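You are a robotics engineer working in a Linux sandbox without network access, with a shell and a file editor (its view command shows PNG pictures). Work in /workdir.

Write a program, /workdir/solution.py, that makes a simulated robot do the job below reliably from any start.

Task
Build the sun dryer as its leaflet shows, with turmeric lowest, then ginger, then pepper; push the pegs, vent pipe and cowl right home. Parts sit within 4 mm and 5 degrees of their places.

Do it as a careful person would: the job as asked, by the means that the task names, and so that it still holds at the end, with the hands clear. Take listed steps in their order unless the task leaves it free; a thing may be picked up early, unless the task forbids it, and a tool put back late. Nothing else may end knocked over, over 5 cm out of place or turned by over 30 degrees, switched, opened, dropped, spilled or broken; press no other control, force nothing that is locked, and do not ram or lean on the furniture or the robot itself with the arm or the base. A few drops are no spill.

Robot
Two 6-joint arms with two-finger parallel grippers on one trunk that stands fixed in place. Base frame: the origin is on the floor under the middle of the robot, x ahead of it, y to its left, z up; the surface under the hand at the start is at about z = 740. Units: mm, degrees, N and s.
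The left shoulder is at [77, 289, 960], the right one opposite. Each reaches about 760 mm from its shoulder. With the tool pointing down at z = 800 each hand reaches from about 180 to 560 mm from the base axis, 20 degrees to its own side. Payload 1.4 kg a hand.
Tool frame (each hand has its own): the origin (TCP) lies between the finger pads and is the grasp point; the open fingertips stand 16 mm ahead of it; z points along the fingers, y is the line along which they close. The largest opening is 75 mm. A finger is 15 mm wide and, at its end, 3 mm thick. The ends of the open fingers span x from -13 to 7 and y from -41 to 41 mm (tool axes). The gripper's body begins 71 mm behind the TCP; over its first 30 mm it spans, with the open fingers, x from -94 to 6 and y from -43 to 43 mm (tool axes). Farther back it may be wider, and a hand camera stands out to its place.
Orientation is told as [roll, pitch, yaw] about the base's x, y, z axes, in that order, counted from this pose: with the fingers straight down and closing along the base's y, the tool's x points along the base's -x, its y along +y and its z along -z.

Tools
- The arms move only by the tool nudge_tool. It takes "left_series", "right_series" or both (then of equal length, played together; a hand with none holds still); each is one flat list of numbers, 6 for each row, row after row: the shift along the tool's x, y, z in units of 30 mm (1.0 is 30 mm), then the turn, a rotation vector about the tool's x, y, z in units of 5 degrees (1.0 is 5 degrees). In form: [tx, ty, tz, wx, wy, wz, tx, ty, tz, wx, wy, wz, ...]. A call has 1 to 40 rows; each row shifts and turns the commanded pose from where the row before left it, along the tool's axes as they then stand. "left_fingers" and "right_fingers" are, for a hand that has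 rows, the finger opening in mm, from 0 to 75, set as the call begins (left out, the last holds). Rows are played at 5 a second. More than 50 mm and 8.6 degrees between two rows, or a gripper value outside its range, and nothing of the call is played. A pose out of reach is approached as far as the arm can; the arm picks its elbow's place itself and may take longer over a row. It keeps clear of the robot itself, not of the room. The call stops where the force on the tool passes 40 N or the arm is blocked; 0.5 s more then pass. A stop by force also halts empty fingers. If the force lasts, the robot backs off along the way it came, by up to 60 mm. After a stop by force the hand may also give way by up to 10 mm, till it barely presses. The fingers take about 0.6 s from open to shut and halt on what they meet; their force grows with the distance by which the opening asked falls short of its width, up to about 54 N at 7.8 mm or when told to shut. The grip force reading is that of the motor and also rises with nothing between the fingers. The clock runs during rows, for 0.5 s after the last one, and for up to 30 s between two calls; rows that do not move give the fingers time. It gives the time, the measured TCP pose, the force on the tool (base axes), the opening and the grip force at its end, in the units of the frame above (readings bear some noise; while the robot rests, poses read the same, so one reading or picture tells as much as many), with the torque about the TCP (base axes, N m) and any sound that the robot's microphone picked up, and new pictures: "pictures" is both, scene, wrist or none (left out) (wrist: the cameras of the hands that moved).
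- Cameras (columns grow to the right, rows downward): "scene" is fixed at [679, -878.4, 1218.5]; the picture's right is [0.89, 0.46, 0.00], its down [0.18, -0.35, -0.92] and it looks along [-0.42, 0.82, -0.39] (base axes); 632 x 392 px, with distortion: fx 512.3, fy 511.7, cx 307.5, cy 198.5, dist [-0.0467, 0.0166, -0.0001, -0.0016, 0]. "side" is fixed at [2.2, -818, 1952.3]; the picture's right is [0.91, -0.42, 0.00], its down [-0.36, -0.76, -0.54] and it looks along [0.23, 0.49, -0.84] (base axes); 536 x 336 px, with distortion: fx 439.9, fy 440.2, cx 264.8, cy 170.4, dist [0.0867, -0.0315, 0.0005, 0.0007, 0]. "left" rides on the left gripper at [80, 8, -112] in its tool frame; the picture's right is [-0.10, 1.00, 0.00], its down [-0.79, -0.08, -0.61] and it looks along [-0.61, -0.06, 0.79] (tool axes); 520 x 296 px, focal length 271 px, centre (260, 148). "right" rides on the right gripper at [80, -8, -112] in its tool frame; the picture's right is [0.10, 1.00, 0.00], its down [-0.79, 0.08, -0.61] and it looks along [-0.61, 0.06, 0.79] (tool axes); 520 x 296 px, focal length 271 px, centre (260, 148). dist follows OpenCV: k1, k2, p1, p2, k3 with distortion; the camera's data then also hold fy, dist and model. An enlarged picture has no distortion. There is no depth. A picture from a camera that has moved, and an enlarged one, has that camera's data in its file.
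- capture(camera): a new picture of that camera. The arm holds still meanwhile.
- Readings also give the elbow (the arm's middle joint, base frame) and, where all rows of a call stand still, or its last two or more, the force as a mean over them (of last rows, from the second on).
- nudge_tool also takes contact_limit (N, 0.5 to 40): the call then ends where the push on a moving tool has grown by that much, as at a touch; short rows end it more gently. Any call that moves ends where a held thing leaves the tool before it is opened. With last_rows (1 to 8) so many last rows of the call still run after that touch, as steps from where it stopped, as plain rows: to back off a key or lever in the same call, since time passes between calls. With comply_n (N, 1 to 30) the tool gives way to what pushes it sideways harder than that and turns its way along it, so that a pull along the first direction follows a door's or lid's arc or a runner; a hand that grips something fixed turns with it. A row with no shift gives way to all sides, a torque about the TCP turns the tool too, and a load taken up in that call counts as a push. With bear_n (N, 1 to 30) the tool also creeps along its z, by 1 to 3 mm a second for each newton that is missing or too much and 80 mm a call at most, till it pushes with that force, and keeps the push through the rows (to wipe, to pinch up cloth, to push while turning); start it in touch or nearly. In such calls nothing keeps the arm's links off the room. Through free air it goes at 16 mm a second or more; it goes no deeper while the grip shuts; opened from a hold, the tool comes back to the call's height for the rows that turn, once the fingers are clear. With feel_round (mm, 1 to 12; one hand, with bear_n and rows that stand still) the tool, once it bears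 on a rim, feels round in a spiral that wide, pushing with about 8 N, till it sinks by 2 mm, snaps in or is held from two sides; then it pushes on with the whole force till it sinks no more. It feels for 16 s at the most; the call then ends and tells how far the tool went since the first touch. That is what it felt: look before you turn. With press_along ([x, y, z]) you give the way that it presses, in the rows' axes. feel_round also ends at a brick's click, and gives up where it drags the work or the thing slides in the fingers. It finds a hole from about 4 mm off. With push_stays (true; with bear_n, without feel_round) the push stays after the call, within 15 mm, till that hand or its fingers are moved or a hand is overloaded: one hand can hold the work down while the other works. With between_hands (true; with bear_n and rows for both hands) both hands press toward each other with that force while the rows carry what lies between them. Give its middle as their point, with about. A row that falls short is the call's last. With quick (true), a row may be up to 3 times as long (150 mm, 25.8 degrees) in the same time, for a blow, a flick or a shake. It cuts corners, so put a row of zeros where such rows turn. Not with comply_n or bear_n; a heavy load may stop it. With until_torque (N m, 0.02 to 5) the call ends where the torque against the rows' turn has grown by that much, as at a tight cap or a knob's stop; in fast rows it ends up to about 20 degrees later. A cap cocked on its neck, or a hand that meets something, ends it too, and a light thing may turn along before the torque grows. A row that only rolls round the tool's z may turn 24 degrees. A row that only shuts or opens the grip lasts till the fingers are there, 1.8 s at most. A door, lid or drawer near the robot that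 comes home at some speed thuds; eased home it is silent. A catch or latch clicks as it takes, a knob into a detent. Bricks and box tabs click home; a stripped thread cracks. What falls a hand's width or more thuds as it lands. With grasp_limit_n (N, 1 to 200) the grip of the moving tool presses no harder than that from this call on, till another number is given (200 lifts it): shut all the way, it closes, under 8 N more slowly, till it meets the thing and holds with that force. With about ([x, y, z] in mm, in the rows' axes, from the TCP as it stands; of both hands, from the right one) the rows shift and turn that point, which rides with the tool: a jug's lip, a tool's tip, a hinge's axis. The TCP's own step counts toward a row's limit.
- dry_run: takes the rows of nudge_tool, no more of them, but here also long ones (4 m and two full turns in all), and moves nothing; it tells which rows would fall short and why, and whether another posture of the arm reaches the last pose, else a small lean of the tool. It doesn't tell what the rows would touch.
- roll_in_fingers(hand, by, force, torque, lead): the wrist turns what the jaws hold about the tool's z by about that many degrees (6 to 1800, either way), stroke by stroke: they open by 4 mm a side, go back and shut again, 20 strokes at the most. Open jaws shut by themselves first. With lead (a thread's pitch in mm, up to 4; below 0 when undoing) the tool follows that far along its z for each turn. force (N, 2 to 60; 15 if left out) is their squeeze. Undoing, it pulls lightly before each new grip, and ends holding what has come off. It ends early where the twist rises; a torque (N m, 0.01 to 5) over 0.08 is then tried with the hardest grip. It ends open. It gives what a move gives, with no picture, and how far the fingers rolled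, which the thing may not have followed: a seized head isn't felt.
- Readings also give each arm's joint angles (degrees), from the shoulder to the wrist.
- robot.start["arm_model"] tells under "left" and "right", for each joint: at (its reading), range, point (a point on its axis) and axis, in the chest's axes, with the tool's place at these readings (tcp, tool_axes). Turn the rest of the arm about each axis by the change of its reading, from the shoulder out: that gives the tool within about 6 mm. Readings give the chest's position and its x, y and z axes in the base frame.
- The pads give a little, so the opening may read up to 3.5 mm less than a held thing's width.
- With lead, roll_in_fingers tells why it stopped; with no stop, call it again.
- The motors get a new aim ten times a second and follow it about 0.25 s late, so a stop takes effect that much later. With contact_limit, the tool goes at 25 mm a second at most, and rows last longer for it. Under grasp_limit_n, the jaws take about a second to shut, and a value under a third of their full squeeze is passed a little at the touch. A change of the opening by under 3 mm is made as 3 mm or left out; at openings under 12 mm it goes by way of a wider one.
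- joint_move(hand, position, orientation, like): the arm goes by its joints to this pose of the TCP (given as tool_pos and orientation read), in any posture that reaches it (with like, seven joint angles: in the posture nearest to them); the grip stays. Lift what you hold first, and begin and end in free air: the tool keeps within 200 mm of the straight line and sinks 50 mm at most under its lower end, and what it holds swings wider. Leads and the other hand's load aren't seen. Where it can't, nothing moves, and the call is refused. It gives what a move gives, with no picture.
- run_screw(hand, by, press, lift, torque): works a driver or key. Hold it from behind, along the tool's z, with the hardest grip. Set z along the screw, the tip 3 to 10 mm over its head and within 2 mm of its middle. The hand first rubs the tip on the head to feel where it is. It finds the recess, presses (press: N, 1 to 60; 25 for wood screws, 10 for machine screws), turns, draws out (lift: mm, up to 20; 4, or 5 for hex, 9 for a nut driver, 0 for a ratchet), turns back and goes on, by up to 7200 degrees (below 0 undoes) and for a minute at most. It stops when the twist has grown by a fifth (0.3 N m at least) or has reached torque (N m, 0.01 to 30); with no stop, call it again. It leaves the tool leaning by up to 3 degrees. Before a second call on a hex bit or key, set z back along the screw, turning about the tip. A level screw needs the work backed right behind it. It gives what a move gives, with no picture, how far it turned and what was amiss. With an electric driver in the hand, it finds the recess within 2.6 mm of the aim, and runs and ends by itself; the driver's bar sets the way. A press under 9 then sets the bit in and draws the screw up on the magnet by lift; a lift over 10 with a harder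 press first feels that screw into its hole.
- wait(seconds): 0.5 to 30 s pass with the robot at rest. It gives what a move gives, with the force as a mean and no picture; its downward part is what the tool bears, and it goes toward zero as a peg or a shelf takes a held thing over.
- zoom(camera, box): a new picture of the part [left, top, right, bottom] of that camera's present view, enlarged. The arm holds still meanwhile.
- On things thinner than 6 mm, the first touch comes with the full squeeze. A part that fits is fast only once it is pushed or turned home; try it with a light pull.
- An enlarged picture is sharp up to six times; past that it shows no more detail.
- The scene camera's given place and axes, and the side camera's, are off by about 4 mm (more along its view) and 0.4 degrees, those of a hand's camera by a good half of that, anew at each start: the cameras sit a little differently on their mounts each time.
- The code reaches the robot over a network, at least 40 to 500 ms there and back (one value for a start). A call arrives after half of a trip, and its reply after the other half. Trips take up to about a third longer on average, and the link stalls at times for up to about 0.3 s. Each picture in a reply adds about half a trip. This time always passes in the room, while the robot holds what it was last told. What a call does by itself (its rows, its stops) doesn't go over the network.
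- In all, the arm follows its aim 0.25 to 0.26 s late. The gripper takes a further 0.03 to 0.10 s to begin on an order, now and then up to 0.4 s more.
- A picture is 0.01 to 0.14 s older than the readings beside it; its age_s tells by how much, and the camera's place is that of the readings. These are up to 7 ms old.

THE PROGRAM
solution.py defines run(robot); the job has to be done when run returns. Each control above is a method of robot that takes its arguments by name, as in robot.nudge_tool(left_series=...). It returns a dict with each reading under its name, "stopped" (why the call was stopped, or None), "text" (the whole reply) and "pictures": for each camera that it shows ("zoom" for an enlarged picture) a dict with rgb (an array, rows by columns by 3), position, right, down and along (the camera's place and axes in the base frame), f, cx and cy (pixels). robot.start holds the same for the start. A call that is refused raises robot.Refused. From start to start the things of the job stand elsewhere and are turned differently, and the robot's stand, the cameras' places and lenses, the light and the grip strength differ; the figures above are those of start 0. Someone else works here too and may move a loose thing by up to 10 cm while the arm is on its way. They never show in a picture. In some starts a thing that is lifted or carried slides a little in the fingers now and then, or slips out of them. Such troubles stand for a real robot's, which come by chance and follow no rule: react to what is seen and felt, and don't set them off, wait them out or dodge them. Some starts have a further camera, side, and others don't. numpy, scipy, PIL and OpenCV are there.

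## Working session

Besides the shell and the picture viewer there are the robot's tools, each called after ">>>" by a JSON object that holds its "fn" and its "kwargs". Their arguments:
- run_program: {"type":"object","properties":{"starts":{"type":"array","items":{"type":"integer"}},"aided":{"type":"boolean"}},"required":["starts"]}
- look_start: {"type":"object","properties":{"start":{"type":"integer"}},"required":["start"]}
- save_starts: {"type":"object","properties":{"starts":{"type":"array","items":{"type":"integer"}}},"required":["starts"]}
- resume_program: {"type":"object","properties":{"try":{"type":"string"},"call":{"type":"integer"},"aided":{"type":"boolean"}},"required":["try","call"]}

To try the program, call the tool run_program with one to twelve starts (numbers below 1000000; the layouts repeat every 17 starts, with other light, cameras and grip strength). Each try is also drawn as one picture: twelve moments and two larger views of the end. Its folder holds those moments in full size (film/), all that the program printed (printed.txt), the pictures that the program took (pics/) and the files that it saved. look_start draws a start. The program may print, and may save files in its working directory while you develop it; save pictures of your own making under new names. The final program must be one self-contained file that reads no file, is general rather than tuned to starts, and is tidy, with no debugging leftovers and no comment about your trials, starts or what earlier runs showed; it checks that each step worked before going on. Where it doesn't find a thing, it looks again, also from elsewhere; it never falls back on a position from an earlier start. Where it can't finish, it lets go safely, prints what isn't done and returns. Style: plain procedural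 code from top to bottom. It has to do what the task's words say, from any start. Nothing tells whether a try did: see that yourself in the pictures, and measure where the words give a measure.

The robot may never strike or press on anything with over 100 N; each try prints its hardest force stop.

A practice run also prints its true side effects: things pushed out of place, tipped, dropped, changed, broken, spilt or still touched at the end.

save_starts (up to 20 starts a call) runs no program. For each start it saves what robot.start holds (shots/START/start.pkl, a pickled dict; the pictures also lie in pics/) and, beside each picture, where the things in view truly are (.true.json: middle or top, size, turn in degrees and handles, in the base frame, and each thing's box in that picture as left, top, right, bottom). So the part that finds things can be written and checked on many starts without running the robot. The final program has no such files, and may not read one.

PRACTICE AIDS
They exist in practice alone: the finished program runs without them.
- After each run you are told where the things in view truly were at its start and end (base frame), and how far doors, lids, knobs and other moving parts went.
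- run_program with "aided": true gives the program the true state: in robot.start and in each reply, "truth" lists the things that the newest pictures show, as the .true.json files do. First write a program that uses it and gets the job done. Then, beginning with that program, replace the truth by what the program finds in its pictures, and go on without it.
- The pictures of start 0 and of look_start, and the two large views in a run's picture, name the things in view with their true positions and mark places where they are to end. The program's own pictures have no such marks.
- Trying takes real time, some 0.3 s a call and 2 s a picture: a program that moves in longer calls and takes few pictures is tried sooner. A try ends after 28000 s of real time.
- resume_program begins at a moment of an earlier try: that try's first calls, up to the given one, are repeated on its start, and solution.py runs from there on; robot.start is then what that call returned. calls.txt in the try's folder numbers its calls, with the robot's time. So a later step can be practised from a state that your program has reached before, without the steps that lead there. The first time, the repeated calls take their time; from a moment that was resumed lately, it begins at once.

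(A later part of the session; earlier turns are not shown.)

```bash
cd /workdir; cat > lay.py <<'E'
import json,glob,pickle
for s in range(17):
    th={}
    d=pickle.load(open(f'shots/{s}/start.pkl','rb'))
    for f in sorted(glob.glob(f'shots/{s}/pics/*.true.json')):
        for t in json.load(open(f))['things']:
            th[(t['name'],tuple(t['centre']))]=t
    print('START',s,list(d['pictures']), d['left_tool_pos'],d['right_tool_pos'], d['chest position'], d['chest axes'][0], d['pictures']['scene']['position'], d['pictures']['scene']['along'])
    for k in sorted(th):
        t=th[k]; print('   ',t['name'],t['centre'],t['size'],t['yaw'],t['tilt'],t['foot_top_z'], {kk:v for kk,v in t.items() if kk not in('name','centre','size','yaw','tilt','foot_top_z','box')} or '')
E
python3 lay.py
```

```text
START 0 ['scene', 'right', 'left', 'side'] [314.0, 117.0, 985.8] [247.8, -479.2, 962.1] [-0.1, -0.0, 959.8] [1.0, -0.0004, 0.0] [ 679.  -878.4 1218.5] [-0.4207  0.8176 -0.393 ]
    black back panel [518.0, -398.0, 814.0] [156.0, 6.0, 124.0] -11.0 0 [752.0, 876.0] 
    black vent pipe [563.0, 43.0, 754.0] [29.0, 29.0, 54.0] -92.0 90 [740.0, 769.0] 
    dryer side [530.0, -334.0, 832.0] [26.0, 140.0, 160.0] 79.0 0 [752.0, 912.0] 
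    dryer side [540.0, -285.0, 832.0] [26.0, 140.0, 160.0] -101.0 0 [752.0, 912.0] 
    framed front pane [509.0, -447.0, 814.0] [156.0, 6.0, 124.0] -11.0 0 [752.0, 876.0] 
    ginger tray [360.0, 134.0, 749.0] [141.0, 98.0, 18.0] -81.0 0 [740.0, 758.0] 
    glazed dryer roof [281.0, -374.0, 754.0] [230.0, 160.0, 28.0] -64.0 0 [740.0, 768.0] 
    panel holder [525.0, -363.0, 756.0] [220.0, 140.0, 32.0] -101.0 0 [740.0, 772.0] 
    pepper tray [348.0, 360.0, 749.0] [141.0, 98.0, 18.0] -43.0 0 [740.0, 758.0] 
    roof peg [183.0, -1.0, 747.0] [47.0, 14.0, 14.0] -157.0 0 [740.0, 754.0] 
    roof peg [216.0, -66.0, 747.0] [47.0, 14.0, 14.0] 131.0 0 [740.0, 754.0] 
    slate dryer base [401.0, -89.0, 760.0] [240.0, 170.0, 40.0] -98.0 0 [740.0, 780.0] 
    sun dryer leaflet [711.0, 12.0, 873.0] [420.0, 193.0, 265.0] -90.0 0 [740.0, 1005.0] 
    turmeric tray [212.0, 137.0, 749.0] [141.0, 98.0, 18.0] -102.0 0 [740.0, 758.0] 
    vent cowl [476.0, 101.0, 754.0] [48.0, 48.0, 29.0] -147.0 0 [740.0, 769.0] 
START 1 ['scene', 'right', 'left', 'side'] [291.6, 165.2, 994.5] [267.4, -452.5, 966.4] [0.1, -0.2, 960.0] [1.0, -0.0004, 0.0] [   3.4  832.1 1173.8] [ 0.3922 -0.8403 -0.3741]
    black back panel [566.0, -398.0, 814.0] [156.0, 6.0, 124.0] -22.0 0 [752.0, 876.0] 
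    black vent pipe [617.0, 193.0, 754.0] [29.0, 29.0, 54.0] -61.0 90 [740.0, 769.0] 
    dryer side [590.0, -338.0, 832.0] [26.0, 140.0, 160.0] 68.0 0 [752.0, 912.0] 
    dryer side [609.0, -291.0, 832.0] [26.0, 140.0, 160.0] -112.0 0 [752.0, 912.0] 
    framed front pane [547.0, -444.0, 814.0] [156.0, 6.0, 124.0] -22.0 0 [752.0, 876.0] 
    ginger tray [501.0, 157.0, 749.0] [141.0, 98.0, 18.0] -86.0 0 [740.0, 758.0] 
    glazed dryer roof [356.0, -403.0, 754.0] [230.0, 160.0, 28.0] -97.0 0 [740.0, 768.0] 
    panel holder [579.0, -365.0, 756.0] [220.0, 140.0, 32.0] -112.0 0 [740.0, 772.0] 
    pepper tray [385.0, 371.0, 749.0] [141.0, 98.0, 18.0] 82.0 0 [740.0, 758.0] 
    red handwheel [360.0, 525.0, 748.0] [59.0, 59.0, 16.0] -90.0 0 [740.0, 756.0] 
    roof peg [291.0, 32.0, 747.0] [47.0, 14.0, 14.0] 11.0 0 [740.0, 754.0] 
    roof peg [318.0, -119.0, 747.0] [47.0, 14.0, 14.0] -176.0 0 [740.0, 754.0] 
    slate dryer base [485.0, -80.0, 760.0] [240.0, 170.0, 40.0] 69.0 0 [740.0, 780.0] 
    turmeric tray [337.0, 176.0, 749.0] [141.0, 98.0, 18.0] 162.0 0 [740.0, 758.0] 
    vent cowl [601.0, 283.0, 754.0] [48.0, 48.0, 29.0] -101.0 0 [740.0, 769.0] 
START 2 ['scene', 'right', 'left', 'side'] [286.6, 171.3, 1028.5] [291.4, -416.3, 961.8] [0.2, -0.1, 959.7] [1.0, -0.0004, 0.0] [ 111.5 1000.3 1220.5] [ 0.3662 -0.8467 -0.3861]
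    black back panel [494.0, -335.0, 814.0] [156.0, 6.0, 124.0] -7.0 0 [752.0, 876.0] 
    black vent pipe [541.0, 249.0, 754.0] [29.0, 29.0, 54.0] 5.0 90 [740.0, 769.0] 
    dryer side [502.0, -270.0, 832.0] [26.0, 140.0, 160.0] 83.0 0 [752.0, 912.0] 
    dryer side [508.0, -221.0, 832.0] [26.0, 140.0, 160.0] -97.0 0 [752.0, 912.0] 
    framed front pane [487.0, -385.0, 814.0] [156.0, 6.0, 124.0] -7.0 0 [752.0, 876.0] 
    ginger tray [404.0, 273.0, 749.0] [141.0, 98.0, 18.0] -66.0 0 [740.0, 758.0] 
    glazed dryer roof [302.0, -246.0, 754.0] [230.0, 160.0, 28.0] -87.0 0 [740.0, 768.0] 
    panel holder [498.0, -300.0, 756.0] [220.0, 140.0, 32.0] -97.0 0 [740.0, 772.0] 
    pepper tray [488.0, 483.0, 749.0] [141.0, 98.0, 18.0] 107.0 0 [740.0, 758.0] 
    roof peg [309.0, 57.0, 747.0] [47.0, 14.0, 14.0] -73.0 0 [740.0, 754.0] 
    roof peg [313.0, -101.0, 747.0] [47.0, 14.0, 14.0] 173.0 0 [740.0, 754.0] 
    slate dryer base [447.0, 26.0, 760.0] [240.0, 170.0, 40.0] -93.0 0 [740.0, 780.0] 
    turmeric tray [254.0, 191.0, 749.0] [141.0, 98.0, 18.0] -92.0 0 [740.0, 758.0] 
    vent cowl [571.0, 352.0, 754.0] [48.0, 48.0, 29.0] -89.0 0 [740.0, 769.0] 
START 3 ['scene', 'right', 'left', 'side'] [314.4, 108.9, 990.4] [245.6, -476.9, 965.6] [0.0, -0.0, 960.1] [1.0, -0.0004, 0.0] [ 596.2 -990.7 1211.4] [-0.2795  0.8729 -0.3998]
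    black back panel [549.0, -440.0, 814.0] [156.0, 6.0, 124.0] -2.0 0 [752.0, 876.0] 
    black vent pipe [528.0, 105.0, 754.0] [29.0, 29.0, 54.0] 70.0 90 [740.0, 769.0] 
    dryer side [551.0, -375.0, 832.0] [26.0, 140.0, 160.0] 88.0 0 [752.0, 912.0] 
    dryer side [553.0, -325.0, 832.0] [26.0, 140.0, 160.0] -92.0 0 [752.0, 912.0] 
    framed front pane [547.0, -490.0, 814.0] [156.0, 6.0, 124.0] -2.0 0 [752.0, 876.0] 
    ginger tray [429.0, 110.0, 749.0] [141.0, 98.0, 18.0] -89.0 0 [740.0, 758.0] 
    glazed dryer roof [320.0, -436.0, 754.0] [230.0, 160.0, 28.0] -95.0 0 [740.0, 768.0] 
    panel holder [550.0, -405.0, 756.0] [220.0, 140.0, 32.0] -92.0 0 [740.0, 772.0] 
    pepper tray [384.0, 272.0, 749.0] [141.0, 98.0, 18.0] 12.0 0 [740.0, 758.0] 
    red handwheel [310.0, 475.0, 748.0] [59.0, 59.0, 16.0] -90.0 0 [740.0, 756.0] 
    roof peg [278.0, -70.0, 747.0] [47.0, 14.0, 14.0] -161.0 0 [740.0, 754.0] 
    roof peg [304.0, -257.0, 747.0] [47.0, 14.0, 14.0] 142.0 0 [740.0, 754.0] 
    slate dryer base [453.0, -126.0, 760.0] [240.0, 170.0, 40.0] 0.0 0 [740.0, 780.0] 
    sun dryer leaflet [694.0, -19.0, 873.0] [420.0, 193.0, 265.0] -93.0 0 [740.0, 1005.0] 
    turmeric tray [259.0, 39.0, 749.0] [141.0, 98.0, 18.0] -89.0 0 [740.0, 758.0] 
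    vent cowl [589.0, 261.0, 754.0] [48.0, 48.0, 29.0] -1.0 0 [740.0, 769.0] 
START 4 ['scene', 'right', 'left', 'side'] [266.6, 64.5, 962.4] [234.0, -489.9, 1023.3] [-0.0, -0.0, 959.9] [1.0, -0.0004, 0.0] [ 434.9 -954.8 1247.1] [-0.051   0.8813 -0.4698]
    black back panel [500.0, -436.0, 814.0] [156.0, 6.0, 124.0] 3.0 0 [752.0, 876.0] 
    black vent pipe [531.0, 45.0, 754.0] [29.0, 29.0, 54.0] -74.0 90 [740.0, 769.0] 
    dryer side [495.0, -321.0, 832.0] [26.0, 140.0, 160.0] -87.0 0 [752.0, 912.0] 
    dryer side [497.0, -371.0, 832.0] [26.0, 140.0, 160.0] 93.0 0 [752.0, 912.0] 
    framed front pane [503.0, -486.0, 814.0] [156.0, 6.0, 124.0] 3.0 0 [752.0, 876.0] 
    ginger tray [367.0, 94.0, 749.0] [141.0, 98.0, 18.0] -89.0 0 [740.0, 758.0] 
    glazed dryer roof [309.0, -409.0, 754.0] [230.0, 160.0, 28.0] -90.0 0 [740.0, 768.0] 
    panel holder [498.0, -401.0, 756.0] [220.0, 140.0, 32.0] -87.0 0 [740.0, 772.0] 
    pepper tray [349.0, 278.0, 749.0] [141.0, 98.0, 18.0] -163.0 0 [740.0, 758.0] 
    roof peg [221.0, -254.0, 747.0] [47.0, 14.0, 14.0] 23.0 0 [740.0, 754.0] 
    roof peg [267.0, -177.0, 747.0] [47.0, 14.0, 14.0] -29.0 0 [740.0, 754.0] 
    slate dryer base [424.0, -133.0, 760.0] [240.0, 170.0, 40.0] -97.0 0 [740.0, 780.0] 
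    sun dryer leaflet [682.0, -36.0, 873.0] [420.0, 193.0, 265.0] -91.0 0 [740.0, 1005.0] 
    turmeric tray [223.0, 107.0, 749.0] [141.0, 98.0, 18.0] 101.0 0 [740.0, 758.0] 
    vent cowl [501.0, 218.0, 754.0] [48.0, 48.0, 29.0] 146.0 0 [740.0, 769.0] 
START 5 ['scene', 'right', 'left', 'side'] [312.4, 117.5, 967.8] [265.3, -453.1, 966.5] [-0.0, -0.1, 960.0] [1.0, 0.0, 0.0] [ 100.6  860.1 1191.9] [ 0.2646 -0.8817 -0.3907]
    black back panel [452.0, -367.0, 814.0] [156.0, 6.0, 124.0] 2.0 0 [752.0, 876.0] 
    black vent pipe [539.0, 102.0, 754.0] [29.0, 29.0, 54.0] -69.0 90 [740.0, 769.0] 
    dryer side [448.0, -252.0, 832.0] [26.0, 140.0, 160.0] -88.0 0 [752.0, 912.0] 
    dryer side [449.0, -302.0, 832.0] [26.0, 140.0, 160.0] 92.0 0 [752.0, 912.0] 
    framed front pane [453.0, -417.0, 814.0] [156.0, 6.0, 124.0] 2.0 0 [752.0, 876.0] 
    ginger tray [409.0, 202.0, 749.0] [141.0, 98.0, 18.0] -90.0 0 [740.0, 758.0] 
    glazed dryer roof [273.0, -296.0, 754.0] [230.0, 160.0, 28.0] -89.0 0 [740.0, 768.0] 
    panel holder [450.0, -332.0, 756.0] [220.0, 140.0, 32.0] -88.0 0 [740.0, 772.0] 
    pepper tray [289.0, 365.0, 749.0] [141.0, 98.0, 18.0] 175.0 0 [740.0, 758.0] 
    roof peg [257.0, 4.0, 747.0] [47.0, 14.0, 14.0] 84.0 0 [740.0, 754.0] 
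    roof peg [274.0, -94.0, 747.0] [47.0, 14.0, 14.0] -90.0 0 [740.0, 754.0] 
    slate dryer base [448.0, -73.0, 760.0] [240.0, 170.0, 40.0] 178.0 0 [740.0, 780.0] 
    sun dryer leaflet [705.0, 95.0, 873.0] [420.0, 193.0, 265.0] -94.0 0 [740.0, 1005.0] 
    turmeric tray [239.0, 173.0, 749.0] [141.0, 98.0, 18.0] 54.0 0 [740.0, 758.0] 
    vent cowl [524.0, 238.0, 754.0] [48.0, 48.0, 29.0] -167.0 0 [740.0, 769.0] 
START 6 ['scene', 'right', 'left', 'side'] [321.7, 87.8, 967.9] [299.1, -148.7, 967.6] [-0.1, -0.1, 960.0] [1.0, -0.0004, 0.0] [ -65.6 -938.  1206.5] [ 0.4642  0.7875 -0.4053]
    black back panel [572.0, -460.0, 814.0] [156.0, 6.0, 124.0] 6.0 0 [752.0, 876.0] 
    black vent pipe [584.0, 166.0, 754.0] [29.0, 29.0, 54.0] 33.0 90 [740.0, 769.0] 
    dryer side [559.0, -345.0, 832.0] [26.0, 140.0, 160.0] -84.0 0 [752.0, 912.0] 
    dryer side [565.0, -395.0, 832.0] [26.0, 140.0, 160.0] 96.0 0 [752.0, 912.0] 
    framed front pane [577.0, -509.0, 814.0] [156.0, 6.0, 124.0] 6.0 0 [752.0, 876.0] 
    ginger tray [475.0, 120.0, 749.0] [141.0, 98.0, 18.0] -102.0 0 [740.0, 758.0] 
    glazed dryer roof [310.0, -409.0, 754.0] [230.0, 160.0, 28.0] -99.0 0 [740.0, 768.0] 
    panel holder [568.0, -425.0, 756.0] [220.0, 140.0, 32.0] -84.0 0 [740.0, 772.0] 
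    pepper tray [427.0, 342.0, 749.0] [141.0, 98.0, 18.0] 91.0 0 [740.0, 758.0] 
    roof peg [233.0, -72.0, 747.0] [47.0, 14.0, 14.0] 174.0 0 [740.0, 754.0] 
    roof peg [275.0, -223.0, 747.0] [47.0, 14.0, 14.0] -150.0 0 [740.0, 754.0] 
    slate dryer base [467.0, -128.0, 760.0] [240.0, 170.0, 40.0] -34.0 0 [740.0, 780.0] 
    turmeric tray [293.0, 117.0, 749.0] [141.0, 98.0, 18.0] -77.0 0 [740.0, 758.0] 
    vent cowl [577.0, 301.0, 754.0] [48.0, 48.0, 29.0] -60.0 0 [740.0, 769.0] 
START 7 ['scene', 'right', 'left', 'side'] [318.5, 103.5, 967.5] [333.3, -211.6, 967.8] [-0.0, -0.1, 960.1] [1.0, -0.0004, 0.0] [ -352.8 -1550.8  1432.8] [ 0.4381  0.8209 -0.3664]
    black back panel [545.0, -421.0, 814.0] [156.0, 6.0, 124.0] 18.0 0 [752.0, 876.0] 
    black vent pipe [567.0, 45.0, 754.0] [29.0, 29.0, 54.0] 13.0 90 [740.0, 769.0] 
    dryer side [511.0, -311.0, 832.0] [26.0, 140.0, 160.0] -72.0 0 [752.0, 912.0] 
    dryer side [526.0, -359.0, 832.0] [26.0, 140.0, 160.0] 108.0 0 [752.0, 912.0] 
    framed front pane [560.0, -469.0, 814.0] [156.0, 6.0, 124.0] 18.0 0 [752.0, 876.0] 
    ginger tray [419.0, 106.0, 749.0] [141.0, 98.0, 18.0] -81.0 0 [740.0, 758.0] 
    glazed dryer roof [293.0, -420.0, 754.0] [230.0, 160.0, 28.0] -94.0 0 [740.0, 768.0] 
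    panel holder [535.0, -387.0, 756.0] [220.0, 140.0, 32.0] -72.0 0 [740.0, 772.0] 
    pepper tray [397.0, 346.0, 749.0] [141.0, 98.0, 18.0] 38.0 0 [740.0, 758.0] 
    red handwheel [310.0, 475.0, 748.0] [59.0, 59.0, 16.0] -90.0 0 [740.0, 756.0] 
    roof peg [234.0, -209.0, 747.0] [47.0, 14.0, 14.0] -96.0 0 [740.0, 754.0] 
    roof peg [294.0, -54.0, 747.0] [47.0, 14.0, 14.0] -147.0 0 [740.0, 754.0] 
    slate dryer base [474.0, -126.0, 760.0] [240.0, 170.0, 40.0] 167.0 0 [740.0, 780.0] 
    turmeric tray [284.0, 105.0, 749.0] [141.0, 98.0, 18.0] -85.0 0 [740.0, 758.0] 
    vent cowl [538.0, 123.0, 754.0] [48.0, 48.0, 29.0] -55.0 0 [740.0, 769.0] 
START 8 ['scene', 'right', 'left', 'side'] [265.3, 66.1, 967.8] [344.2, -296.2, 967.8] [-0.0, 0.1, 960.0] [1.0, -0.0004, 0.0] [  121.6 -1056.1  1183.8] [ 0.2851  0.862  -0.4193]
    black back panel [585.0, -502.0, 814.0] [156.0, 6.0, 124.0] -6.0 0 [752.0, 876.0] 
    black vent pipe [544.0, -5.0, 754.0] [29.0, 29.0, 54.0] -129.0 90 [740.0, 769.0] 
    dryer side [592.0, -437.0, 832.0] [26.0, 140.0, 160.0] 84.0 0 [752.0, 912.0] 
    dryer side [598.0, -387.0, 832.0] [26.0, 140.0, 160.0] -96.0 0 [752.0, 912.0] 
    framed front pane [579.0, -551.0, 814.0] [156.0, 6.0, 124.0] -6.0 0 [752.0, 876.0] 
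    ginger tray [435.0, 55.0, 749.0] [141.0, 98.0, 18.0] -90.0 0 [740.0, 758.0] 
    glazed dryer roof [357.0, -501.0, 754.0] [230.0, 160.0, 28.0] -87.0 0 [740.0, 768.0] 
    panel holder [589.0, -467.0, 756.0] [220.0, 140.0, 32.0] -96.0 0 [740.0, 772.0] 
    pepper tray [311.0, 216.0, 749.0] [141.0, 98.0, 18.0] 4.0 0 [740.0, 758.0] 
    red handwheel [310.0, 425.0, 748.0] [59.0, 59.0, 16.0] -90.0 0 [740.0, 756.0] 
    roof peg [251.0, -56.0, 747.0] [47.0, 14.0, 14.0] -6.0 0 [740.0, 754.0] 
    roof peg [280.0, -313.0, 747.0] [47.0, 14.0, 14.0] -1.0 0 [740.0, 754.0] 
    slate dryer base [471.0, -190.0, 760.0] [240.0, 170.0, 40.0] 26.0 0 [740.0, 780.0] 
    turmeric tray [278.0, 58.0, 749.0] [141.0, 98.0, 18.0] 135.0 0 [740.0, 758.0] 
    vent cowl [565.0, 136.0, 754.0] [48.0, 48.0, 29.0] 134.0 0 [740.0, 769.0] 
START 9 ['scene', 'right', 'left', 'side'] [324.6, 82.3, 962.9] [323.5, -227.1, 962.5] [-0.1, 0.0, 959.9] [1.0, -0.0004, 0.0] [  193.8 -1070.2  1075.7] [ 0.236   0.9355 -0.2629]
    black back panel [476.0, -463.0, 814.0] [156.0, 6.0, 124.0] -2.0 0 [752.0, 876.0] 
    black vent pipe [515.0, 35.0, 754.0] [29.0, 29.0, 54.0] 88.0 90 [740.0, 769.0] 
    dryer side [478.0, -398.0, 832.0] [26.0, 140.0, 160.0] 88.0 0 [752.0, 912.0] 
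    dryer side [479.0, -348.0, 832.0] [26.0, 140.0, 160.0] -92.0 0 [752.0, 912.0] 
    framed front pane [474.0, -513.0, 814.0] [156.0, 6.0, 124.0] -2.0 0 [752.0, 876.0] 
    ginger tray [375.0, 67.0, 749.0] [141.0, 98.0, 18.0] -81.0 0 [740.0, 758.0] 
    glazed dryer roof [293.0, -449.0, 754.0] [230.0, 160.0, 28.0] 87.0 0 [740.0, 768.0] 
    panel holder [477.0, -428.0, 756.0] [220.0, 140.0, 32.0] -92.0 0 [740.0, 772.0] 
    pepper tray [475.0, 318.0, 749.0] [141.0, 98.0, 18.0] -84.0 0 [740.0, 758.0] 
    red handwheel [260.0, 475.0, 748.0] [59.0, 59.0, 16.0] -90.0 0 [740.0, 756.0] 
    roof peg [262.0, -203.0, 747.0] [47.0, 14.0, 14.0] 15.0 0 [740.0, 754.0] 
    roof peg [267.0, -105.0, 747.0] [47.0, 14.0, 14.0] -77.0 0 [740.0, 754.0] 
    slate dryer base [396.0, -150.0, 760.0] [240.0, 170.0, 40.0] -87.0 0 [740.0, 780.0] 
    sun dryer leaflet [705.0, -76.0, 873.0] [420.0, 193.0, 265.0] -86.0 0 [740.0, 1005.0] 
    turmeric tray [236.0, 67.0, 749.0] [141.0, 98.0, 18.0] -98.0 0 [740.0, 758.0] 
    vent cowl [410.0, 193.0, 754.0] [48.0, 48.0, 29.0] -112.0 0 [740.0, 769.0] 
START 10 ['scene', 'right', 'left', 'side'] [282.7, 177.1, 1020.5] [287.7, -417.2, 965.7] [0.0, -0.0, 960.1] [1.0, -0.0004, 0.0] [ -58.6 1282.4 1314.9] [ 0.4126 -0.8508 -0.3253]
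    black back panel [591.0, -304.0, 814.0] [156.0, 6.0, 124.0] 10.0 0 [752.0, 876.0] 
    black vent pipe [576.0, 185.0, 754.0] [29.0, 29.0, 54.0] -75.0 90 [740.0, 769.0] 
    dryer side [571.0, -191.0, 832.0] [26.0, 140.0, 160.0] -80.0 0 [752.0, 912.0] 
    dryer side [579.0, -240.0, 832.0] [26.0, 140.0, 160.0] 100.0 0 [752.0, 912.0] 
    framed front pane [599.0, -353.0, 814.0] [156.0, 6.0, 124.0] 10.0 0 [752.0, 876.0] 
    ginger tray [453.0, 269.0, 749.0] [141.0, 98.0, 18.0] -91.0 0 [740.0, 758.0] 
    glazed dryer roof [300.0, -329.0, 754.0] [230.0, 160.0, 28.0] 94.0 0 [740.0, 768.0] 
    panel holder [585.0, -270.0, 756.0] [220.0, 140.0, 32.0] -80.0 0 [740.0, 772.0] 
    pepper tray [521.0, 457.0, 749.0] [141.0, 98.0, 18.0] 135.0 0 [740.0, 758.0] 
    roof peg [260.0, 59.0, 747.0] [47.0, 14.0, 14.0] -168.0 0 [740.0, 754.0] 
    roof peg [332.0, 165.0, 747.0] [47.0, 14.0, 14.0] 99.0 0 [740.0, 754.0] 
    slate dryer base [467.0, -3.0, 760.0] [240.0, 170.0, 40.0] 24.0 0 [740.0, 780.0] 
    turmeric tray [289.0, 273.0, 749.0] [141.0, 98.0, 18.0] 171.0 0 [740.0, 758.0] 
    vent cowl [568.0, 308.0, 754.0] [48.0, 48.0, 29.0] 57.0 0 [740.0, 769.0] 
START 11 ['scene', 'right', 'left', 'side'] [272.3, 32.5, 962.8] [339.1, -249.1, 998.1] [0.0, -0.1, 960.0] [1.0, 0.0, 0.0] [  171.2 -1008.1  1176.4] [ 0.3073  0.8644 -0.398 ]
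    black back panel [502.0, -477.0, 814.0] [156.0, 6.0, 124.0] -2.0 0 [752.0, 876.0] 
    black vent pipe [582.0, -106.0, 754.0] [29.0, 29.0, 54.0] 130.0 90 [740.0, 769.0] 
    dryer side [504.0, -412.0, 832.0] [26.0, 140.0, 160.0] 88.0 0 [752.0, 912.0] 
    dryer side [506.0, -362.0, 832.0] [26.0, 140.0, 160.0] -92.0 0 [752.0, 912.0] 
    framed front pane [500.0, -527.0, 814.0] [156.0, 6.0, 124.0] -2.0 0 [752.0, 876.0] 
    ginger tray [412.0, 96.0, 749.0] [141.0, 98.0, 18.0] -100.0 0 [740.0, 758.0] 
    glazed dryer roof [317.0, -437.0, 754.0] [230.0, 160.0, 28.0] -89.0 0 [740.0, 768.0] 
    panel holder [503.0, -442.0, 756.0] [220.0, 140.0, 32.0] -92.0 0 [740.0, 772.0] 
    pepper tray [259.0, 172.0, 749.0] [141.0, 98.0, 18.0] 64.0 0 [740.0, 758.0] 
    red handwheel [310.0, 425.0, 748.0] [59.0, 59.0, 16.0] -90.0 0 [740.0, 756.0] 
    roof peg [252.0, -279.0, 747.0] [47.0, 14.0, 14.0] -105.0 0 [740.0, 754.0] 
    roof peg [323.0, -261.0, 747.0] [47.0, 14.0, 14.0] -83.0 0 [740.0, 754.0] 
    slate dryer base [446.0, -155.0, 760.0] [240.0, 170.0, 40.0] -90.0 0 [740.0, 780.0] 
    turmeric tray [279.0, -44.0, 749.0] [141.0, 98.0, 18.0] 93.0 0 [740.0, 758.0] 
    vent cowl [595.0, 46.0, 754.0] [48.0, 48.0, 29.0] -98.0 0 [740.0, 769.0] 
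START 12 ['scene', 'right', 'left', 'side'] [258.6, 84.2, 1018.2] [245.5, -478.5, 1003.8] [0.2, -0.0, 960.0] [1.0, -0.0004, 0.0] [   75.5 -1284.   1353.2] [ 0.2303  0.8832 -0.4085]
    black back panel [573.0, -433.0, 814.0] [156.0, 6.0, 124.0] 27.0 0 [752.0, 876.0] 
    black vent pipe [512.0, 140.0, 754.0] [29.0, 29.0, 54.0] 126.0 90 [740.0, 769.0] 
    dryer side [521.0, -330.0, 832.0] [26.0, 140.0, 160.0] -63.0 0 [752.0, 912.0] 
    dryer side [543.0, -375.0, 832.0] [26.0, 140.0, 160.0] 117.0 0 [752.0, 912.0] 
    framed front pane [595.0, -477.0, 814.0] [156.0, 6.0, 124.0] 27.0 0 [752.0, 876.0] 
    ginger tray [396.0, 99.0, 749.0] [141.0, 98.0, 18.0] -83.0 0 [740.0, 758.0] 
    glazed dryer roof [305.0, -396.0, 754.0] [230.0, 160.0, 28.0] -103.0 0 [740.0, 768.0] 
    panel holder [557.0, -401.0, 756.0] [220.0, 140.0, 32.0] -63.0 0 [740.0, 772.0] 
    pepper tray [225.0, 275.0, 749.0] [141.0, 98.0, 18.0] 131.0 0 [740.0, 758.0] 
    roof peg [206.0, -151.0, 747.0] [47.0, 14.0, 14.0] -110.0 0 [740.0, 754.0] 
    roof peg [226.0, -73.0, 747.0] [47.0, 14.0, 14.0] 132.0 0 [740.0, 754.0] 
    slate dryer base [421.0, -115.0, 760.0] [240.0, 170.0, 40.0] -19.0 0 [740.0, 780.0] 
    turmeric tray [201.0, 42.0, 749.0] [141.0, 98.0, 18.0] -100.0 0 [740.0, 758.0] 
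    vent cowl [574.0, 249.0, 754.0] [48.0, 48.0, 29.0] 100.0 0 [740.0, 769.0] 
START 13 ['scene', 'right', 'left', 'side'] [285.2, 423.7, 961.7] [228.5, -494.5, 963.4] [-0.0, -0.0, 959.9] [1.0, -0.0004, 0.0] [  611.7 -1028.8  1173.5] [-0.2246  0.9039 -0.3639]
    black back panel [587.0, -506.0, 814.0] [156.0, 6.0, 124.0] 6.0 0 [752.0, 876.0] 
    black vent pipe [565.0, 11.0, 754.0] [29.0, 29.0, 54.0] -173.0 90 [740.0, 769.0] 
    dryer side [575.0, -391.0, 832.0] [26.0, 140.0, 160.0] -84.0 0 [752.0, 912.0] 
    dryer side [580.0, -441.0, 832.0] [26.0, 140.0, 160.0] 96.0 0 [752.0, 912.0] 
    framed front pane [592.0, -556.0, 814.0] [156.0, 6.0, 124.0] 6.0 0 [752.0, 876.0] 
    ginger tray [457.0, 67.0, 749.0] [141.0, 98.0, 18.0] -92.0 0 [740.0, 758.0] 
    glazed dryer roof [386.0, -447.0, 754.0] [230.0, 160.0, 28.0] -80.0 0 [740.0, 768.0] 
    pepper tray [391.0, 298.0, 749.0] [141.0, 98.0, 18.0] -106.0 0 [740.0, 758.0] 
    press beam [400.0, 495.0, 750.0] [200.0, 34.0, 20.0] -90.0 0 [740.0, 760.0] 
    red handwheel [310.0, 425.0, 748.0] [59.0, 59.0, 16.0] -90.0 0 [740.0, 756.0] 
    roof peg [272.0, -264.0, 747.0] [47.0, 14.0, 14.0] -123.0 0 [740.0, 754.0] 
    roof peg [273.0, -159.0, 747.0] [47.0, 14.0, 14.0] -80.0 0 [740.0, 754.0] 
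    slate dryer base [480.0, -173.0, 760.0] [240.0, 170.0, 40.0] -84.0 0 [740.0, 780.0] 
    turmeric tray [281.0, 64.0, 749.0] [141.0, 98.0, 18.0] -27.0 0 [740.0, 758.0] 
    vent cowl [548.0, 217.0, 754.0] [48.0, 48.0, 29.0] -33.0 0 [740.0, 769.0] 
    wing nut [315.0, 515.0, 749.0] [41.0, 15.0, 19.0] -120.0 0 [740.0, 759.0] 
START 14 ['scene', 'right', 'left', 'side'] [346.8, 188.7, 962.6] [287.9, -419.6, 961.0] [0.0, -0.1, 960.0] [1.0, -0.0004, 0.0] [ 508.2 -860.4 1155.7] [-0.1569  0.9268 -0.3412]
    black back panel [495.0, -336.0, 814.0] [156.0, 6.0, 124.0] 4.0 0 [752.0, 876.0] 
    black vent pipe [580.0, 81.0, 754.0] [29.0, 29.0, 54.0] -124.0 90 [740.0, 769.0] 
    dryer side [487.0, -222.0, 832.0] [26.0, 140.0, 160.0] -86.0 0 [752.0, 912.0] 
    dryer side [491.0, -272.0, 832.0] [26.0, 140.0, 160.0] 94.0 0 [752.0, 912.0] 
    framed front pane [498.0, -386.0, 814.0] [156.0, 6.0, 124.0] 4.0 0 [752.0, 876.0] 
    ginger tray [451.0, 243.0, 749.0] [141.0, 98.0, 18.0] -94.0 0 [740.0, 758.0] 
    glazed dryer roof [304.0, -255.0, 754.0] [230.0, 160.0, 28.0] -95.0 0 [740.0, 768.0] 
    panel holder [493.0, -302.0, 756.0] [220.0, 140.0, 32.0] -86.0 0 [740.0, 772.0] 
    pepper tray [345.0, 448.0, 749.0] [141.0, 98.0, 18.0] -11.0 0 [740.0, 758.0] 
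    roof peg [233.0, -51.0, 747.0] [47.0, 14.0, 14.0] -144.0 0 [740.0, 754.0] 
    roof peg [274.0, 53.0, 747.0] [47.0, 14.0, 14.0] 73.0 0 [740.0, 754.0] 
    slate dryer base [430.0, 8.0, 760.0] [240.0, 170.0, 40.0] -93.0 0 [740.0, 780.0] 
    sun dryer leaflet [737.0, 163.0, 873.0] [420.0, 193.0, 265.0] -86.0 0 [740.0, 1005.0] 
    turmeric tray [286.0, 291.0, 749.0] [141.0, 98.0, 18.0] -88.0 0 [740.0, 758.0] 
    vent cowl [568.0, 331.0, 754.0] [48.0, 48.0, 29.0] 169.0 0 [740.0, 769.0] 
START 15 ['scene', 'right', 'left', 'side'] [316.9, 235.9, 1005.7] [286.3, -423.3, 964.8] [0.0, 0.0, 959.9] [1.0, 0.0, 0.0] [-112.6  893.5 1305.6] [ 0.511  -0.7404 -0.4366]
    black back panel [509.0, -304.0, 814.0] [156.0, 6.0, 124.0] 9.0 0 [752.0, 876.0] 
    black vent pipe [511.0, 269.0, 754.0] [29.0, 29.0, 54.0] -151.0 90 [740.0, 769.0] 
    dryer side [491.0, -190.0, 832.0] [26.0, 140.0, 160.0] -81.0 0 [752.0, 912.0] 
    dryer side [499.0, -240.0, 832.0] [26.0, 140.0, 160.0] 99.0 0 [752.0, 912.0] 
    framed front pane [517.0, -353.0, 814.0] [156.0, 6.0, 124.0] 9.0 0 [752.0, 876.0] 
    ginger tray [389.0, 282.0, 749.0] [141.0, 98.0, 18.0] -92.0 0 [740.0, 758.0] 
    glazed dryer roof [312.0, -285.0, 754.0] [230.0, 160.0, 28.0] -95.0 0 [740.0, 768.0] 
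    panel holder [504.0, -269.0, 756.0] [220.0, 140.0, 32.0] -81.0 0 [740.0, 772.0] 
    pepper tray [458.0, 486.0, 749.0] [141.0, 98.0, 18.0] -31.0 0 [740.0, 758.0] 
    roof peg [283.0, 96.0, 747.0] [47.0, 14.0, 14.0] -169.0 0 [740.0, 754.0] 
    roof peg [291.0, -30.0, 747.0] [47.0, 14.0, 14.0] 170.0 0 [740.0, 754.0] 
    slate dryer base [489.0, 2.0, 760.0] [240.0, 170.0, 40.0] 91.0 0 [740.0, 780.0] 
    sun dryer leaflet [717.0, 213.0, 873.0] [420.0, 193.0, 265.0] -92.0 0 [740.0, 1005.0] 
    turmeric tray [263.0, 376.0, 749.0] [141.0, 98.0, 18.0] -96.0 0 [740.0, 758.0] 
    vent cowl [496.0, 346.0, 754.0] [48.0, 48.0, 29.0] -120.0 0 [740.0, 769.0] 
START 16 ['scene', 'right', 'left', 'side'] [326.5, 220.8, 1011.3] [277.5, -442.0, 961.5] [-0.1, 0.2, 960.0] [1.0, -0.0004, 0.0] [ -37.3  884.9 1195.6] [ 0.5299 -0.7746 -0.3453]
    black back panel [553.0, -333.0, 814.0] [156.0, 6.0, 124.0] -31.0 0 [752.0, 876.0] 
    black vent pipe [534.0, 81.0, 754.0] [29.0, 29.0, 54.0] 60.0 90 [740.0, 769.0] 
    dryer side [587.0, -277.0, 832.0] [26.0, 140.0, 160.0] 59.0 0 [752.0, 912.0] 
    dryer side [613.0, -235.0, 832.0] [26.0, 140.0, 160.0] -121.0 0 [752.0, 912.0] 
    framed front pane [527.0, -376.0, 814.0] [156.0, 6.0, 124.0] -31.0 0 [752.0, 876.0] 
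    ginger tray [279.0, 203.0, 749.0] [141.0, 98.0, 18.0] -110.0 0 [740.0, 758.0] 
    glazed dryer roof [309.0, -331.0, 754.0] [230.0, 160.0, 28.0] 87.0 0 [740.0, 768.0] 
    panel holder [571.0, -303.0, 756.0] [220.0, 140.0, 32.0] -121.0 0 [740.0, 772.0] 
    pepper tray [484.0, 405.0, 749.0] [141.0, 98.0, 18.0] 175.0 0 [740.0, 758.0] 
    roof peg [167.0, -204.0, 747.0] [47.0, 14.0, 14.0] 87.0 0 [740.0, 754.0] 
    roof peg [220.0, -18.0, 747.0] [47.0, 14.0, 14.0] -6.0 0 [740.0, 754.0] 
    slate dryer base [398.0, -25.0, 760.0] [240.0, 170.0, 40.0] -86.0 0 [740.0, 780.0] 
    sun dryer leaflet [690.0, 101.0, 873.0] [420.0, 193.0, 265.0] -91.0 0 [740.0, 1005.0] 
    turmeric tray [257.0, 357.0, 749.0] [141.0, 98.0, 18.0] 179.0 0 [740.0, 758.0] 
    vent cowl [508.0, 258.0, 754.0] [48.0, 48.0, 29.0] -141.0 0 [740.0, 769.0] 
```

```bash
cd /workdir; cat > solution.py <<'E'
import numpy as np
def run(robot):
    print([m for m in dir(robot) if not m.startswith('_')])
    r=robot.zoom(camera='scene',box=[460,90,632,370])
    print(r['text']); print({k:v for k,v in r['pictures']['zoom'].items() if k!='rgb'}, r['pictures']['zoom']['rgb'].shape)
    r=robot.zoom(camera='side',box=[280,0,430,160])
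    r=robot.zoom(camera='scene',box=[280,200,480,392])
    r=robot.zoom(camera='left',box=[0,0,260,160])
    print(r['text']); print({k:v for k,v in r['pictures']['zoom'].items() if k!='rgb'}, r['pictures']['zoom']['rgb'].shape)
    r=robot.zoom(camera='left',box=[0,0,520,296])
    print(r['text']); print({k:v for k,v in r['pictures']['zoom'].items() if k!='rgb'}, r['pictures']['zoom']['rgb'].shape)
    r=robot.zoom(camera='right',box=[230,0,470,150])
    # look at the leaflet
    r=robot.joint_move(hand='left',position=[430,20,1000],orientation=[0,-25,0])
    print(r['text'])
    r=robot.capture(camera='left')
    r=robot.zoom(camera='left',box=[60,0,460,200])
    r=robot.joint_move(hand='left',position=[500,20,900],orientation=[0,-45,0])
    print(r['text'])
    r=robot.capture(camera='left')
    r=robot.zoom(camera='left',box=[0,0,260,148])
    r=robot.zoom(camera='left',box=[260,0,520,148])
E
python3 -c "
from PIL import Image
ims=[Image.open(f'shots/{s}/pics/000_scene.png') for s in range(0,9)]
W=max(i.width for i in ims);H=max(i.height for i in ims)
print([i.size for i in ims])
m=Image.new('RGB',(W*3,H*3))
for k,i in enumerate(ims): m.paste(i,(k%3*W,k//3*H))
m.save('/tmp/m.png')
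"
```

```text
[(632, 392), (632, 392), (632, 392), (632, 392), (632, 392), (632, 392), (632, 392), (632, 392), (632, 392)]
```

View /tmp/m.png

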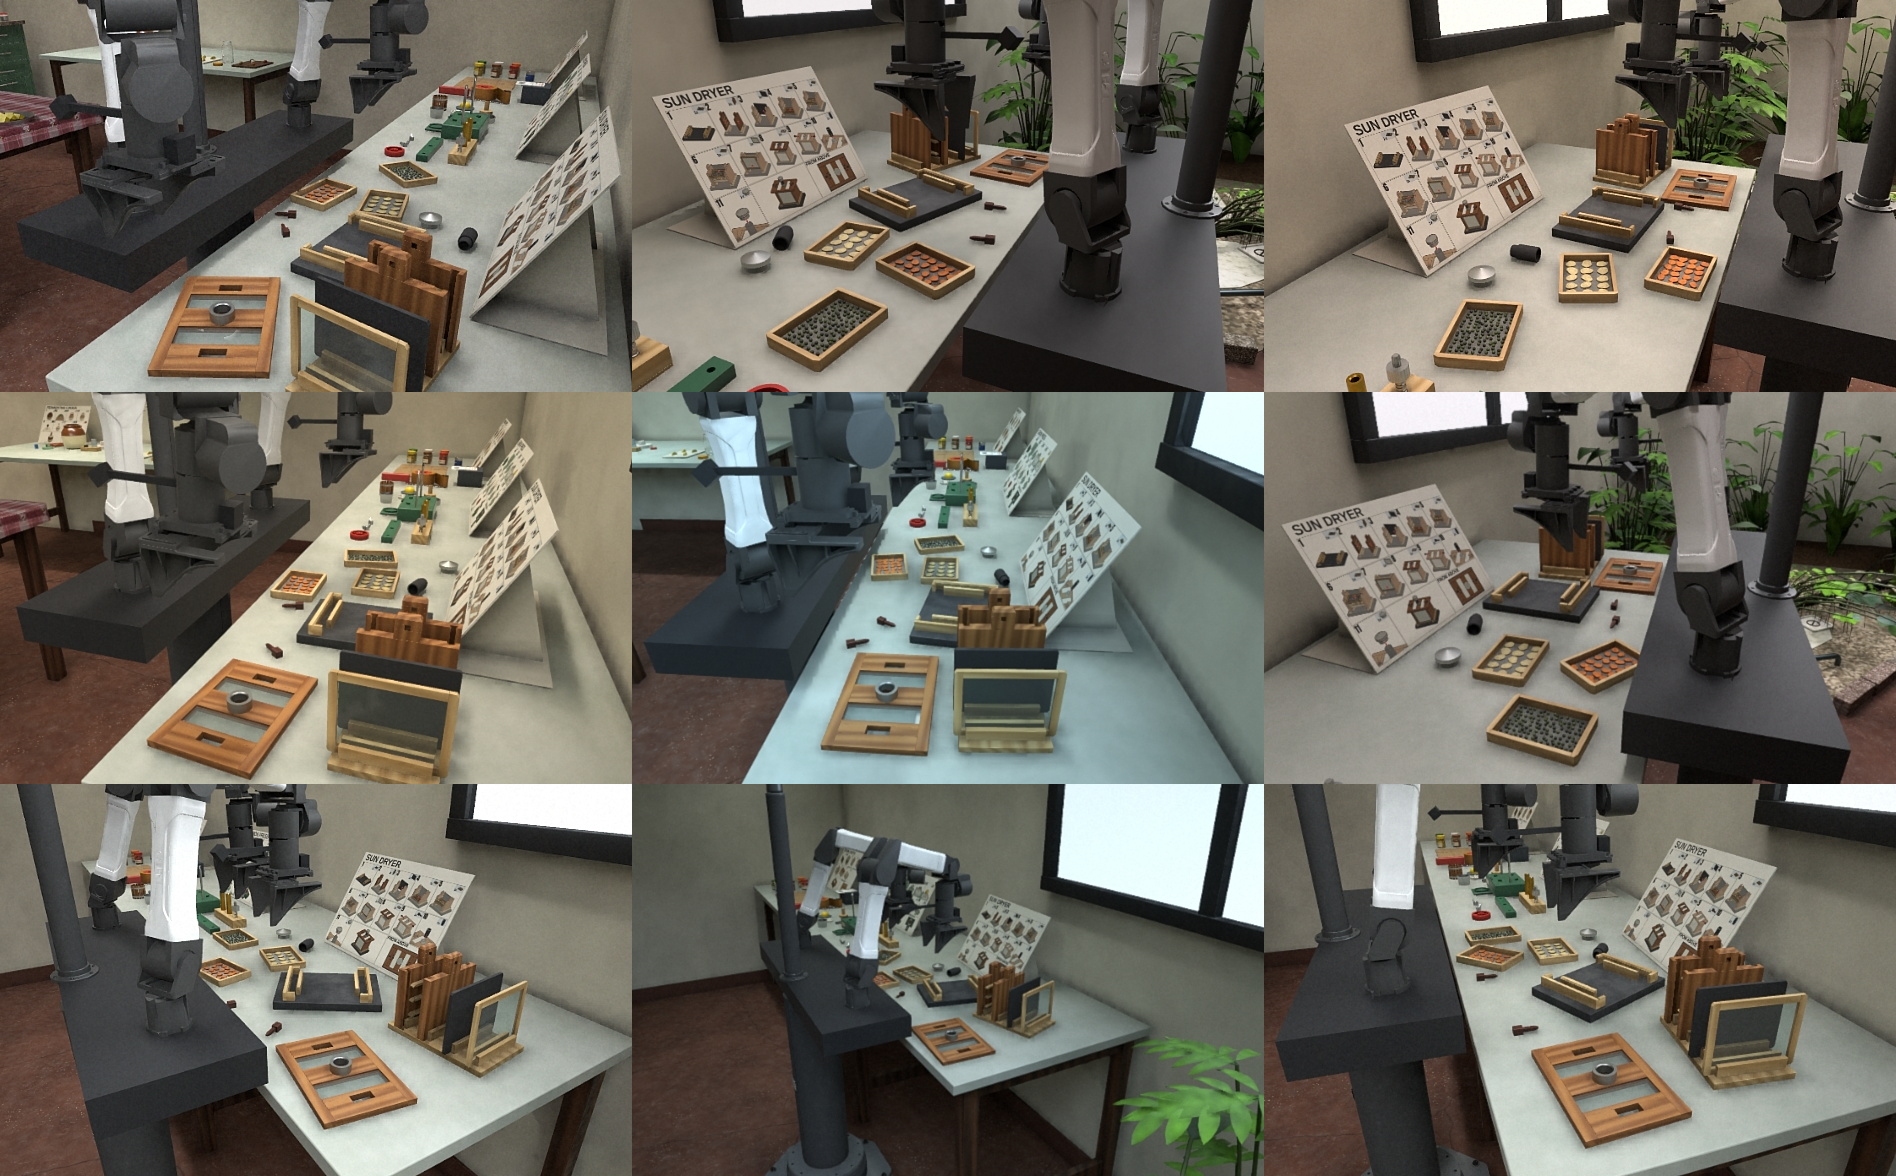

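>>> {"fn": "run_program", "kwargs": {"starts": [0], "aided": true}}

```text
start 0: the program ran to its end; ended at 6 s after 13 calls; force stops 0; side effects: none; picture: runs/003_start0/film.png
truly, at the start (base frame, mm): slate dryer base middle [401.0, -89.0, 760.0], turned -98.0 degrees; dryer side middle [540.0, -285.0, 832.0], turned -101.0 degrees; dryer side middle [530.0, -334.0, 832.0], turned 79.0 degrees; black back panel middle [518.0, -398.0, 814.0], turned -11.0 degrees; turmeric tray middle [212.0, 137.0, 749.0], turned -102.0 degrees; ginger tray middle [360.0, 134.0, 749.0], turned -81.0 degrees; pepper tray middle [348.0, 360.0, 749.0], turned -43.0 degrees; framed front pane middle [509.0, -447.0, 814.0], turned -11.0 degrees; glazed dryer roof middle [281.0, -374.0, 754.0], turned -64.0 degrees; roof peg middle [216.0, -66.0, 747.0], turned 131.0 degrees; roof peg middle [183.0, -1.0, 747.0], turned -157.0 degrees; black vent pipe middle [563.0, 43.0, 754.0], turned -92.0 degrees; vent cowl middle [476.0, 101.0, 754.0], turned -147.0 degrees; panel holder middle [525.0, -363.0, 756.0], turned -101.0 degrees; sun dryer leaflet middle [711.0, 12.0, 873.0], turned -90.0 degrees
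truly, at the end (base frame, mm): slate dryer base middle [401.0, -89.0, 760.0], turned -98.0 degrees; dryer side middle [540.0, -285.0, 832.0], turned -101.0 degrees; dryer side middle [530.0, -334.0, 832.0], turned 79.0 degrees; black back panel middle [518.0, -398.0, 814.0], turned -11.0 degrees; turmeric tray middle [212.0, 137.0, 749.0], turned -102.0 degrees; ginger tray middle [360.0, 134.0, 749.0], turned -81.0 degrees; pepper tray middle [348.0, 360.0, 749.0], turned -43.0 degrees; framed front pane middle [509.0, -447.0, 814.0], turned -11.0 degrees; glazed dryer roof middle [281.0, -374.0, 754.0], turned -64.0 degrees; roof peg middle [216.0, -66.0, 747.0], turned 131.0 degrees; roof peg middle [183.0, -1.0, 747.0], turned -157.0 degrees; black vent pipe middle [563.0, 43.0, 754.0], turned -92.0 degrees; vent cowl middle [476.0, 101.0, 754.0], turned -147.0 degrees; sun dryer leaflet middle [711.0, 12.0, 873.0], turned -90.0 degrees; panel holder middle [525.0, -363.0, 756.0], turned -101.0 degrees
['Refused', 'start']
1.36 times; it has an f, cx and cy of its own
{'position': array([ 679. , -878.4, 1218.5]), 'right': array([0.8892, 0.4575, 0.    ]), 'down': array([ 0.1798, -0.3495, -0.9195]), 'along': array([-0.4207,  0.8176, -0.393 ]), 'f': 696.2, 'cx': 175.4, 'cy': 150.6, 'age_s': 0.057} (389, 632, 3)
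1.85 times; it has an f, cx and cy of its own
{'position': array([ 234. ,  124.2, 1097. ]), 'right': array([0.1009, 0.9949, 0.0035]), 'down': array([ 0.784 , -0.0816,  0.6154]), 'along': array([ 0.6125, -0.0593, -0.7882]), 'f': 501.6, 'cx': 481.0, 'cy': 273.8, 'age_s': 0.044} (296, 520, 3)
1.00 times; it has an f, cx and cy of its own
{'position': array([ 234. ,  124.2, 1097. ]), 'right': array([0.1009, 0.9949, 0.0035]), 'down': array([ 0.784 , -0.0816,  0.6154]), 'along': array([ 0.6125, -0.0593, -0.7882]), 'f': 271.1, 'cx': 260.0, 'cy': 148.0, 'age_s': 0.023} (296, 520, 3)
time_s: 3.0
left_tool_pos: [428.0, 20.5, 1000.2]
left_orientation: [0.0, -24.5, -0.2]
left_ft_force: [-2.7, 2.5, -0.7]
left_ft_torque: [0.02, 0.06, -0.05]
left_finger_gap: 74.9
left_finger_force: 0.1
left_joint angles: [39.5, 34.6, 0.0, 54.9, 71.0, 105.2, 36.6]
left_elbow: [191.2, 192.0, 1177.0]
right_tool_pos: [247.7, -479.4, 962.1]
right_orientation: [-0.3, 0.2, -0.4]
right_ft_force: [0.7, -0.8, 0.2]
right_ft_torque: [0.02, -0.01, 0.01]
right_finger_gap: 74.9
right_finger_force: 0.0
right_joint angles: [-37.6, 4.7, 0.0, 103.8, 71.5, 90.4, -37.2]
right_elbow: [93.1, -325.0, 1223.0]
chest position: [-0.1, -0.0, 959.8]
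chest axes: [[1.0, 0.0, 0.0], [0.0, 1.0, 0.0], [0.0, 0.0, 1.0]]
time_s: 4.9
left_tool_pos: [499.6, 18.4, 899.0]
left_orientation: [-0.3, -44.7, 0.1]
left_ft_force: [2.0, -1.4, 0.3]
left_ft_torque: [-0.03, 0.07, -0.05]
left_finger_gap: 74.9
left_finger_force: 0.0
left_joint angles: [38.4, 33.3, 0.0, 87.5, 21.2, 115.8, 29.4]
left_elbow: [189.1, 196.9, 1181.1]
right_tool_pos: [247.8, -479.2, 962.1]
right_orientation: [-0.3, 0.2, -0.4]
right_ft_force: [0.3, -0.5, 0.7]
right_ft_torque: [-0.01, 0.01, 0.01]
right_finger_gap: 74.9
right_finger_force: 0.1
right_joint angles: [-37.5, 4.7, 0.0, 103.8, 71.5, 90.4, -37.2]
right_elbow: [93.1, -325.0, 1223.0]
chest position: [-0.1, -0.0, 959.8]
chest axes: [[1.0, 0.0, 0.0], [0.0, 1.0, 0.0], [0.0, 0.0, 1.0]]
```

```bash
cd /workdir; ls -R runs/003_start0; cat runs/003_start0/calls.txt
```

```text
runs/003_start0:
calls.txt
film
film.png
pics
printed.txt
solution.py

runs/003_start0/film:
00_0s.png
01_0s.png
02_0s.png
03_5s.png
04_5s.png
05_5s.png
06_5s.png
07_5s.png
08_5s.png
09_6s.png
10_6s.png
11_6s.png

runs/003_start0/pics:
000_left.json
000_left.png
000_right.json
000_right.png
000_scene.json
000_scene.png
000_side.json
000_side.png
001_zoom.json
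001_zoom.png
002_zoom.json
002_zoom.png
003_zoom.json
003_zoom.png
004_zoom.json
004_zoom.png
005_zoom.json
005_zoom.png
006_zoom.json
006_zoom.png
008_left.json
008_left.png
009_zoom.json
009_zoom.png
011_left.json
011_left.png
013_zoom.json
013_zoom.png
014_zoom.json
014_zoom.png
1 0.1 s zoom
2 0.5 s zoom
3 0.8 s zoom
4 1.1 s zoom
5 1.4 s zoom
6 1.7 s zoom
7 3.0 s joint_move
8 3.2 s capture
9 3.5 s zoom
10 4.9 s joint_move
11 5.1 s capture
12 5.4 s zoom
13 5.6 s zoom
```

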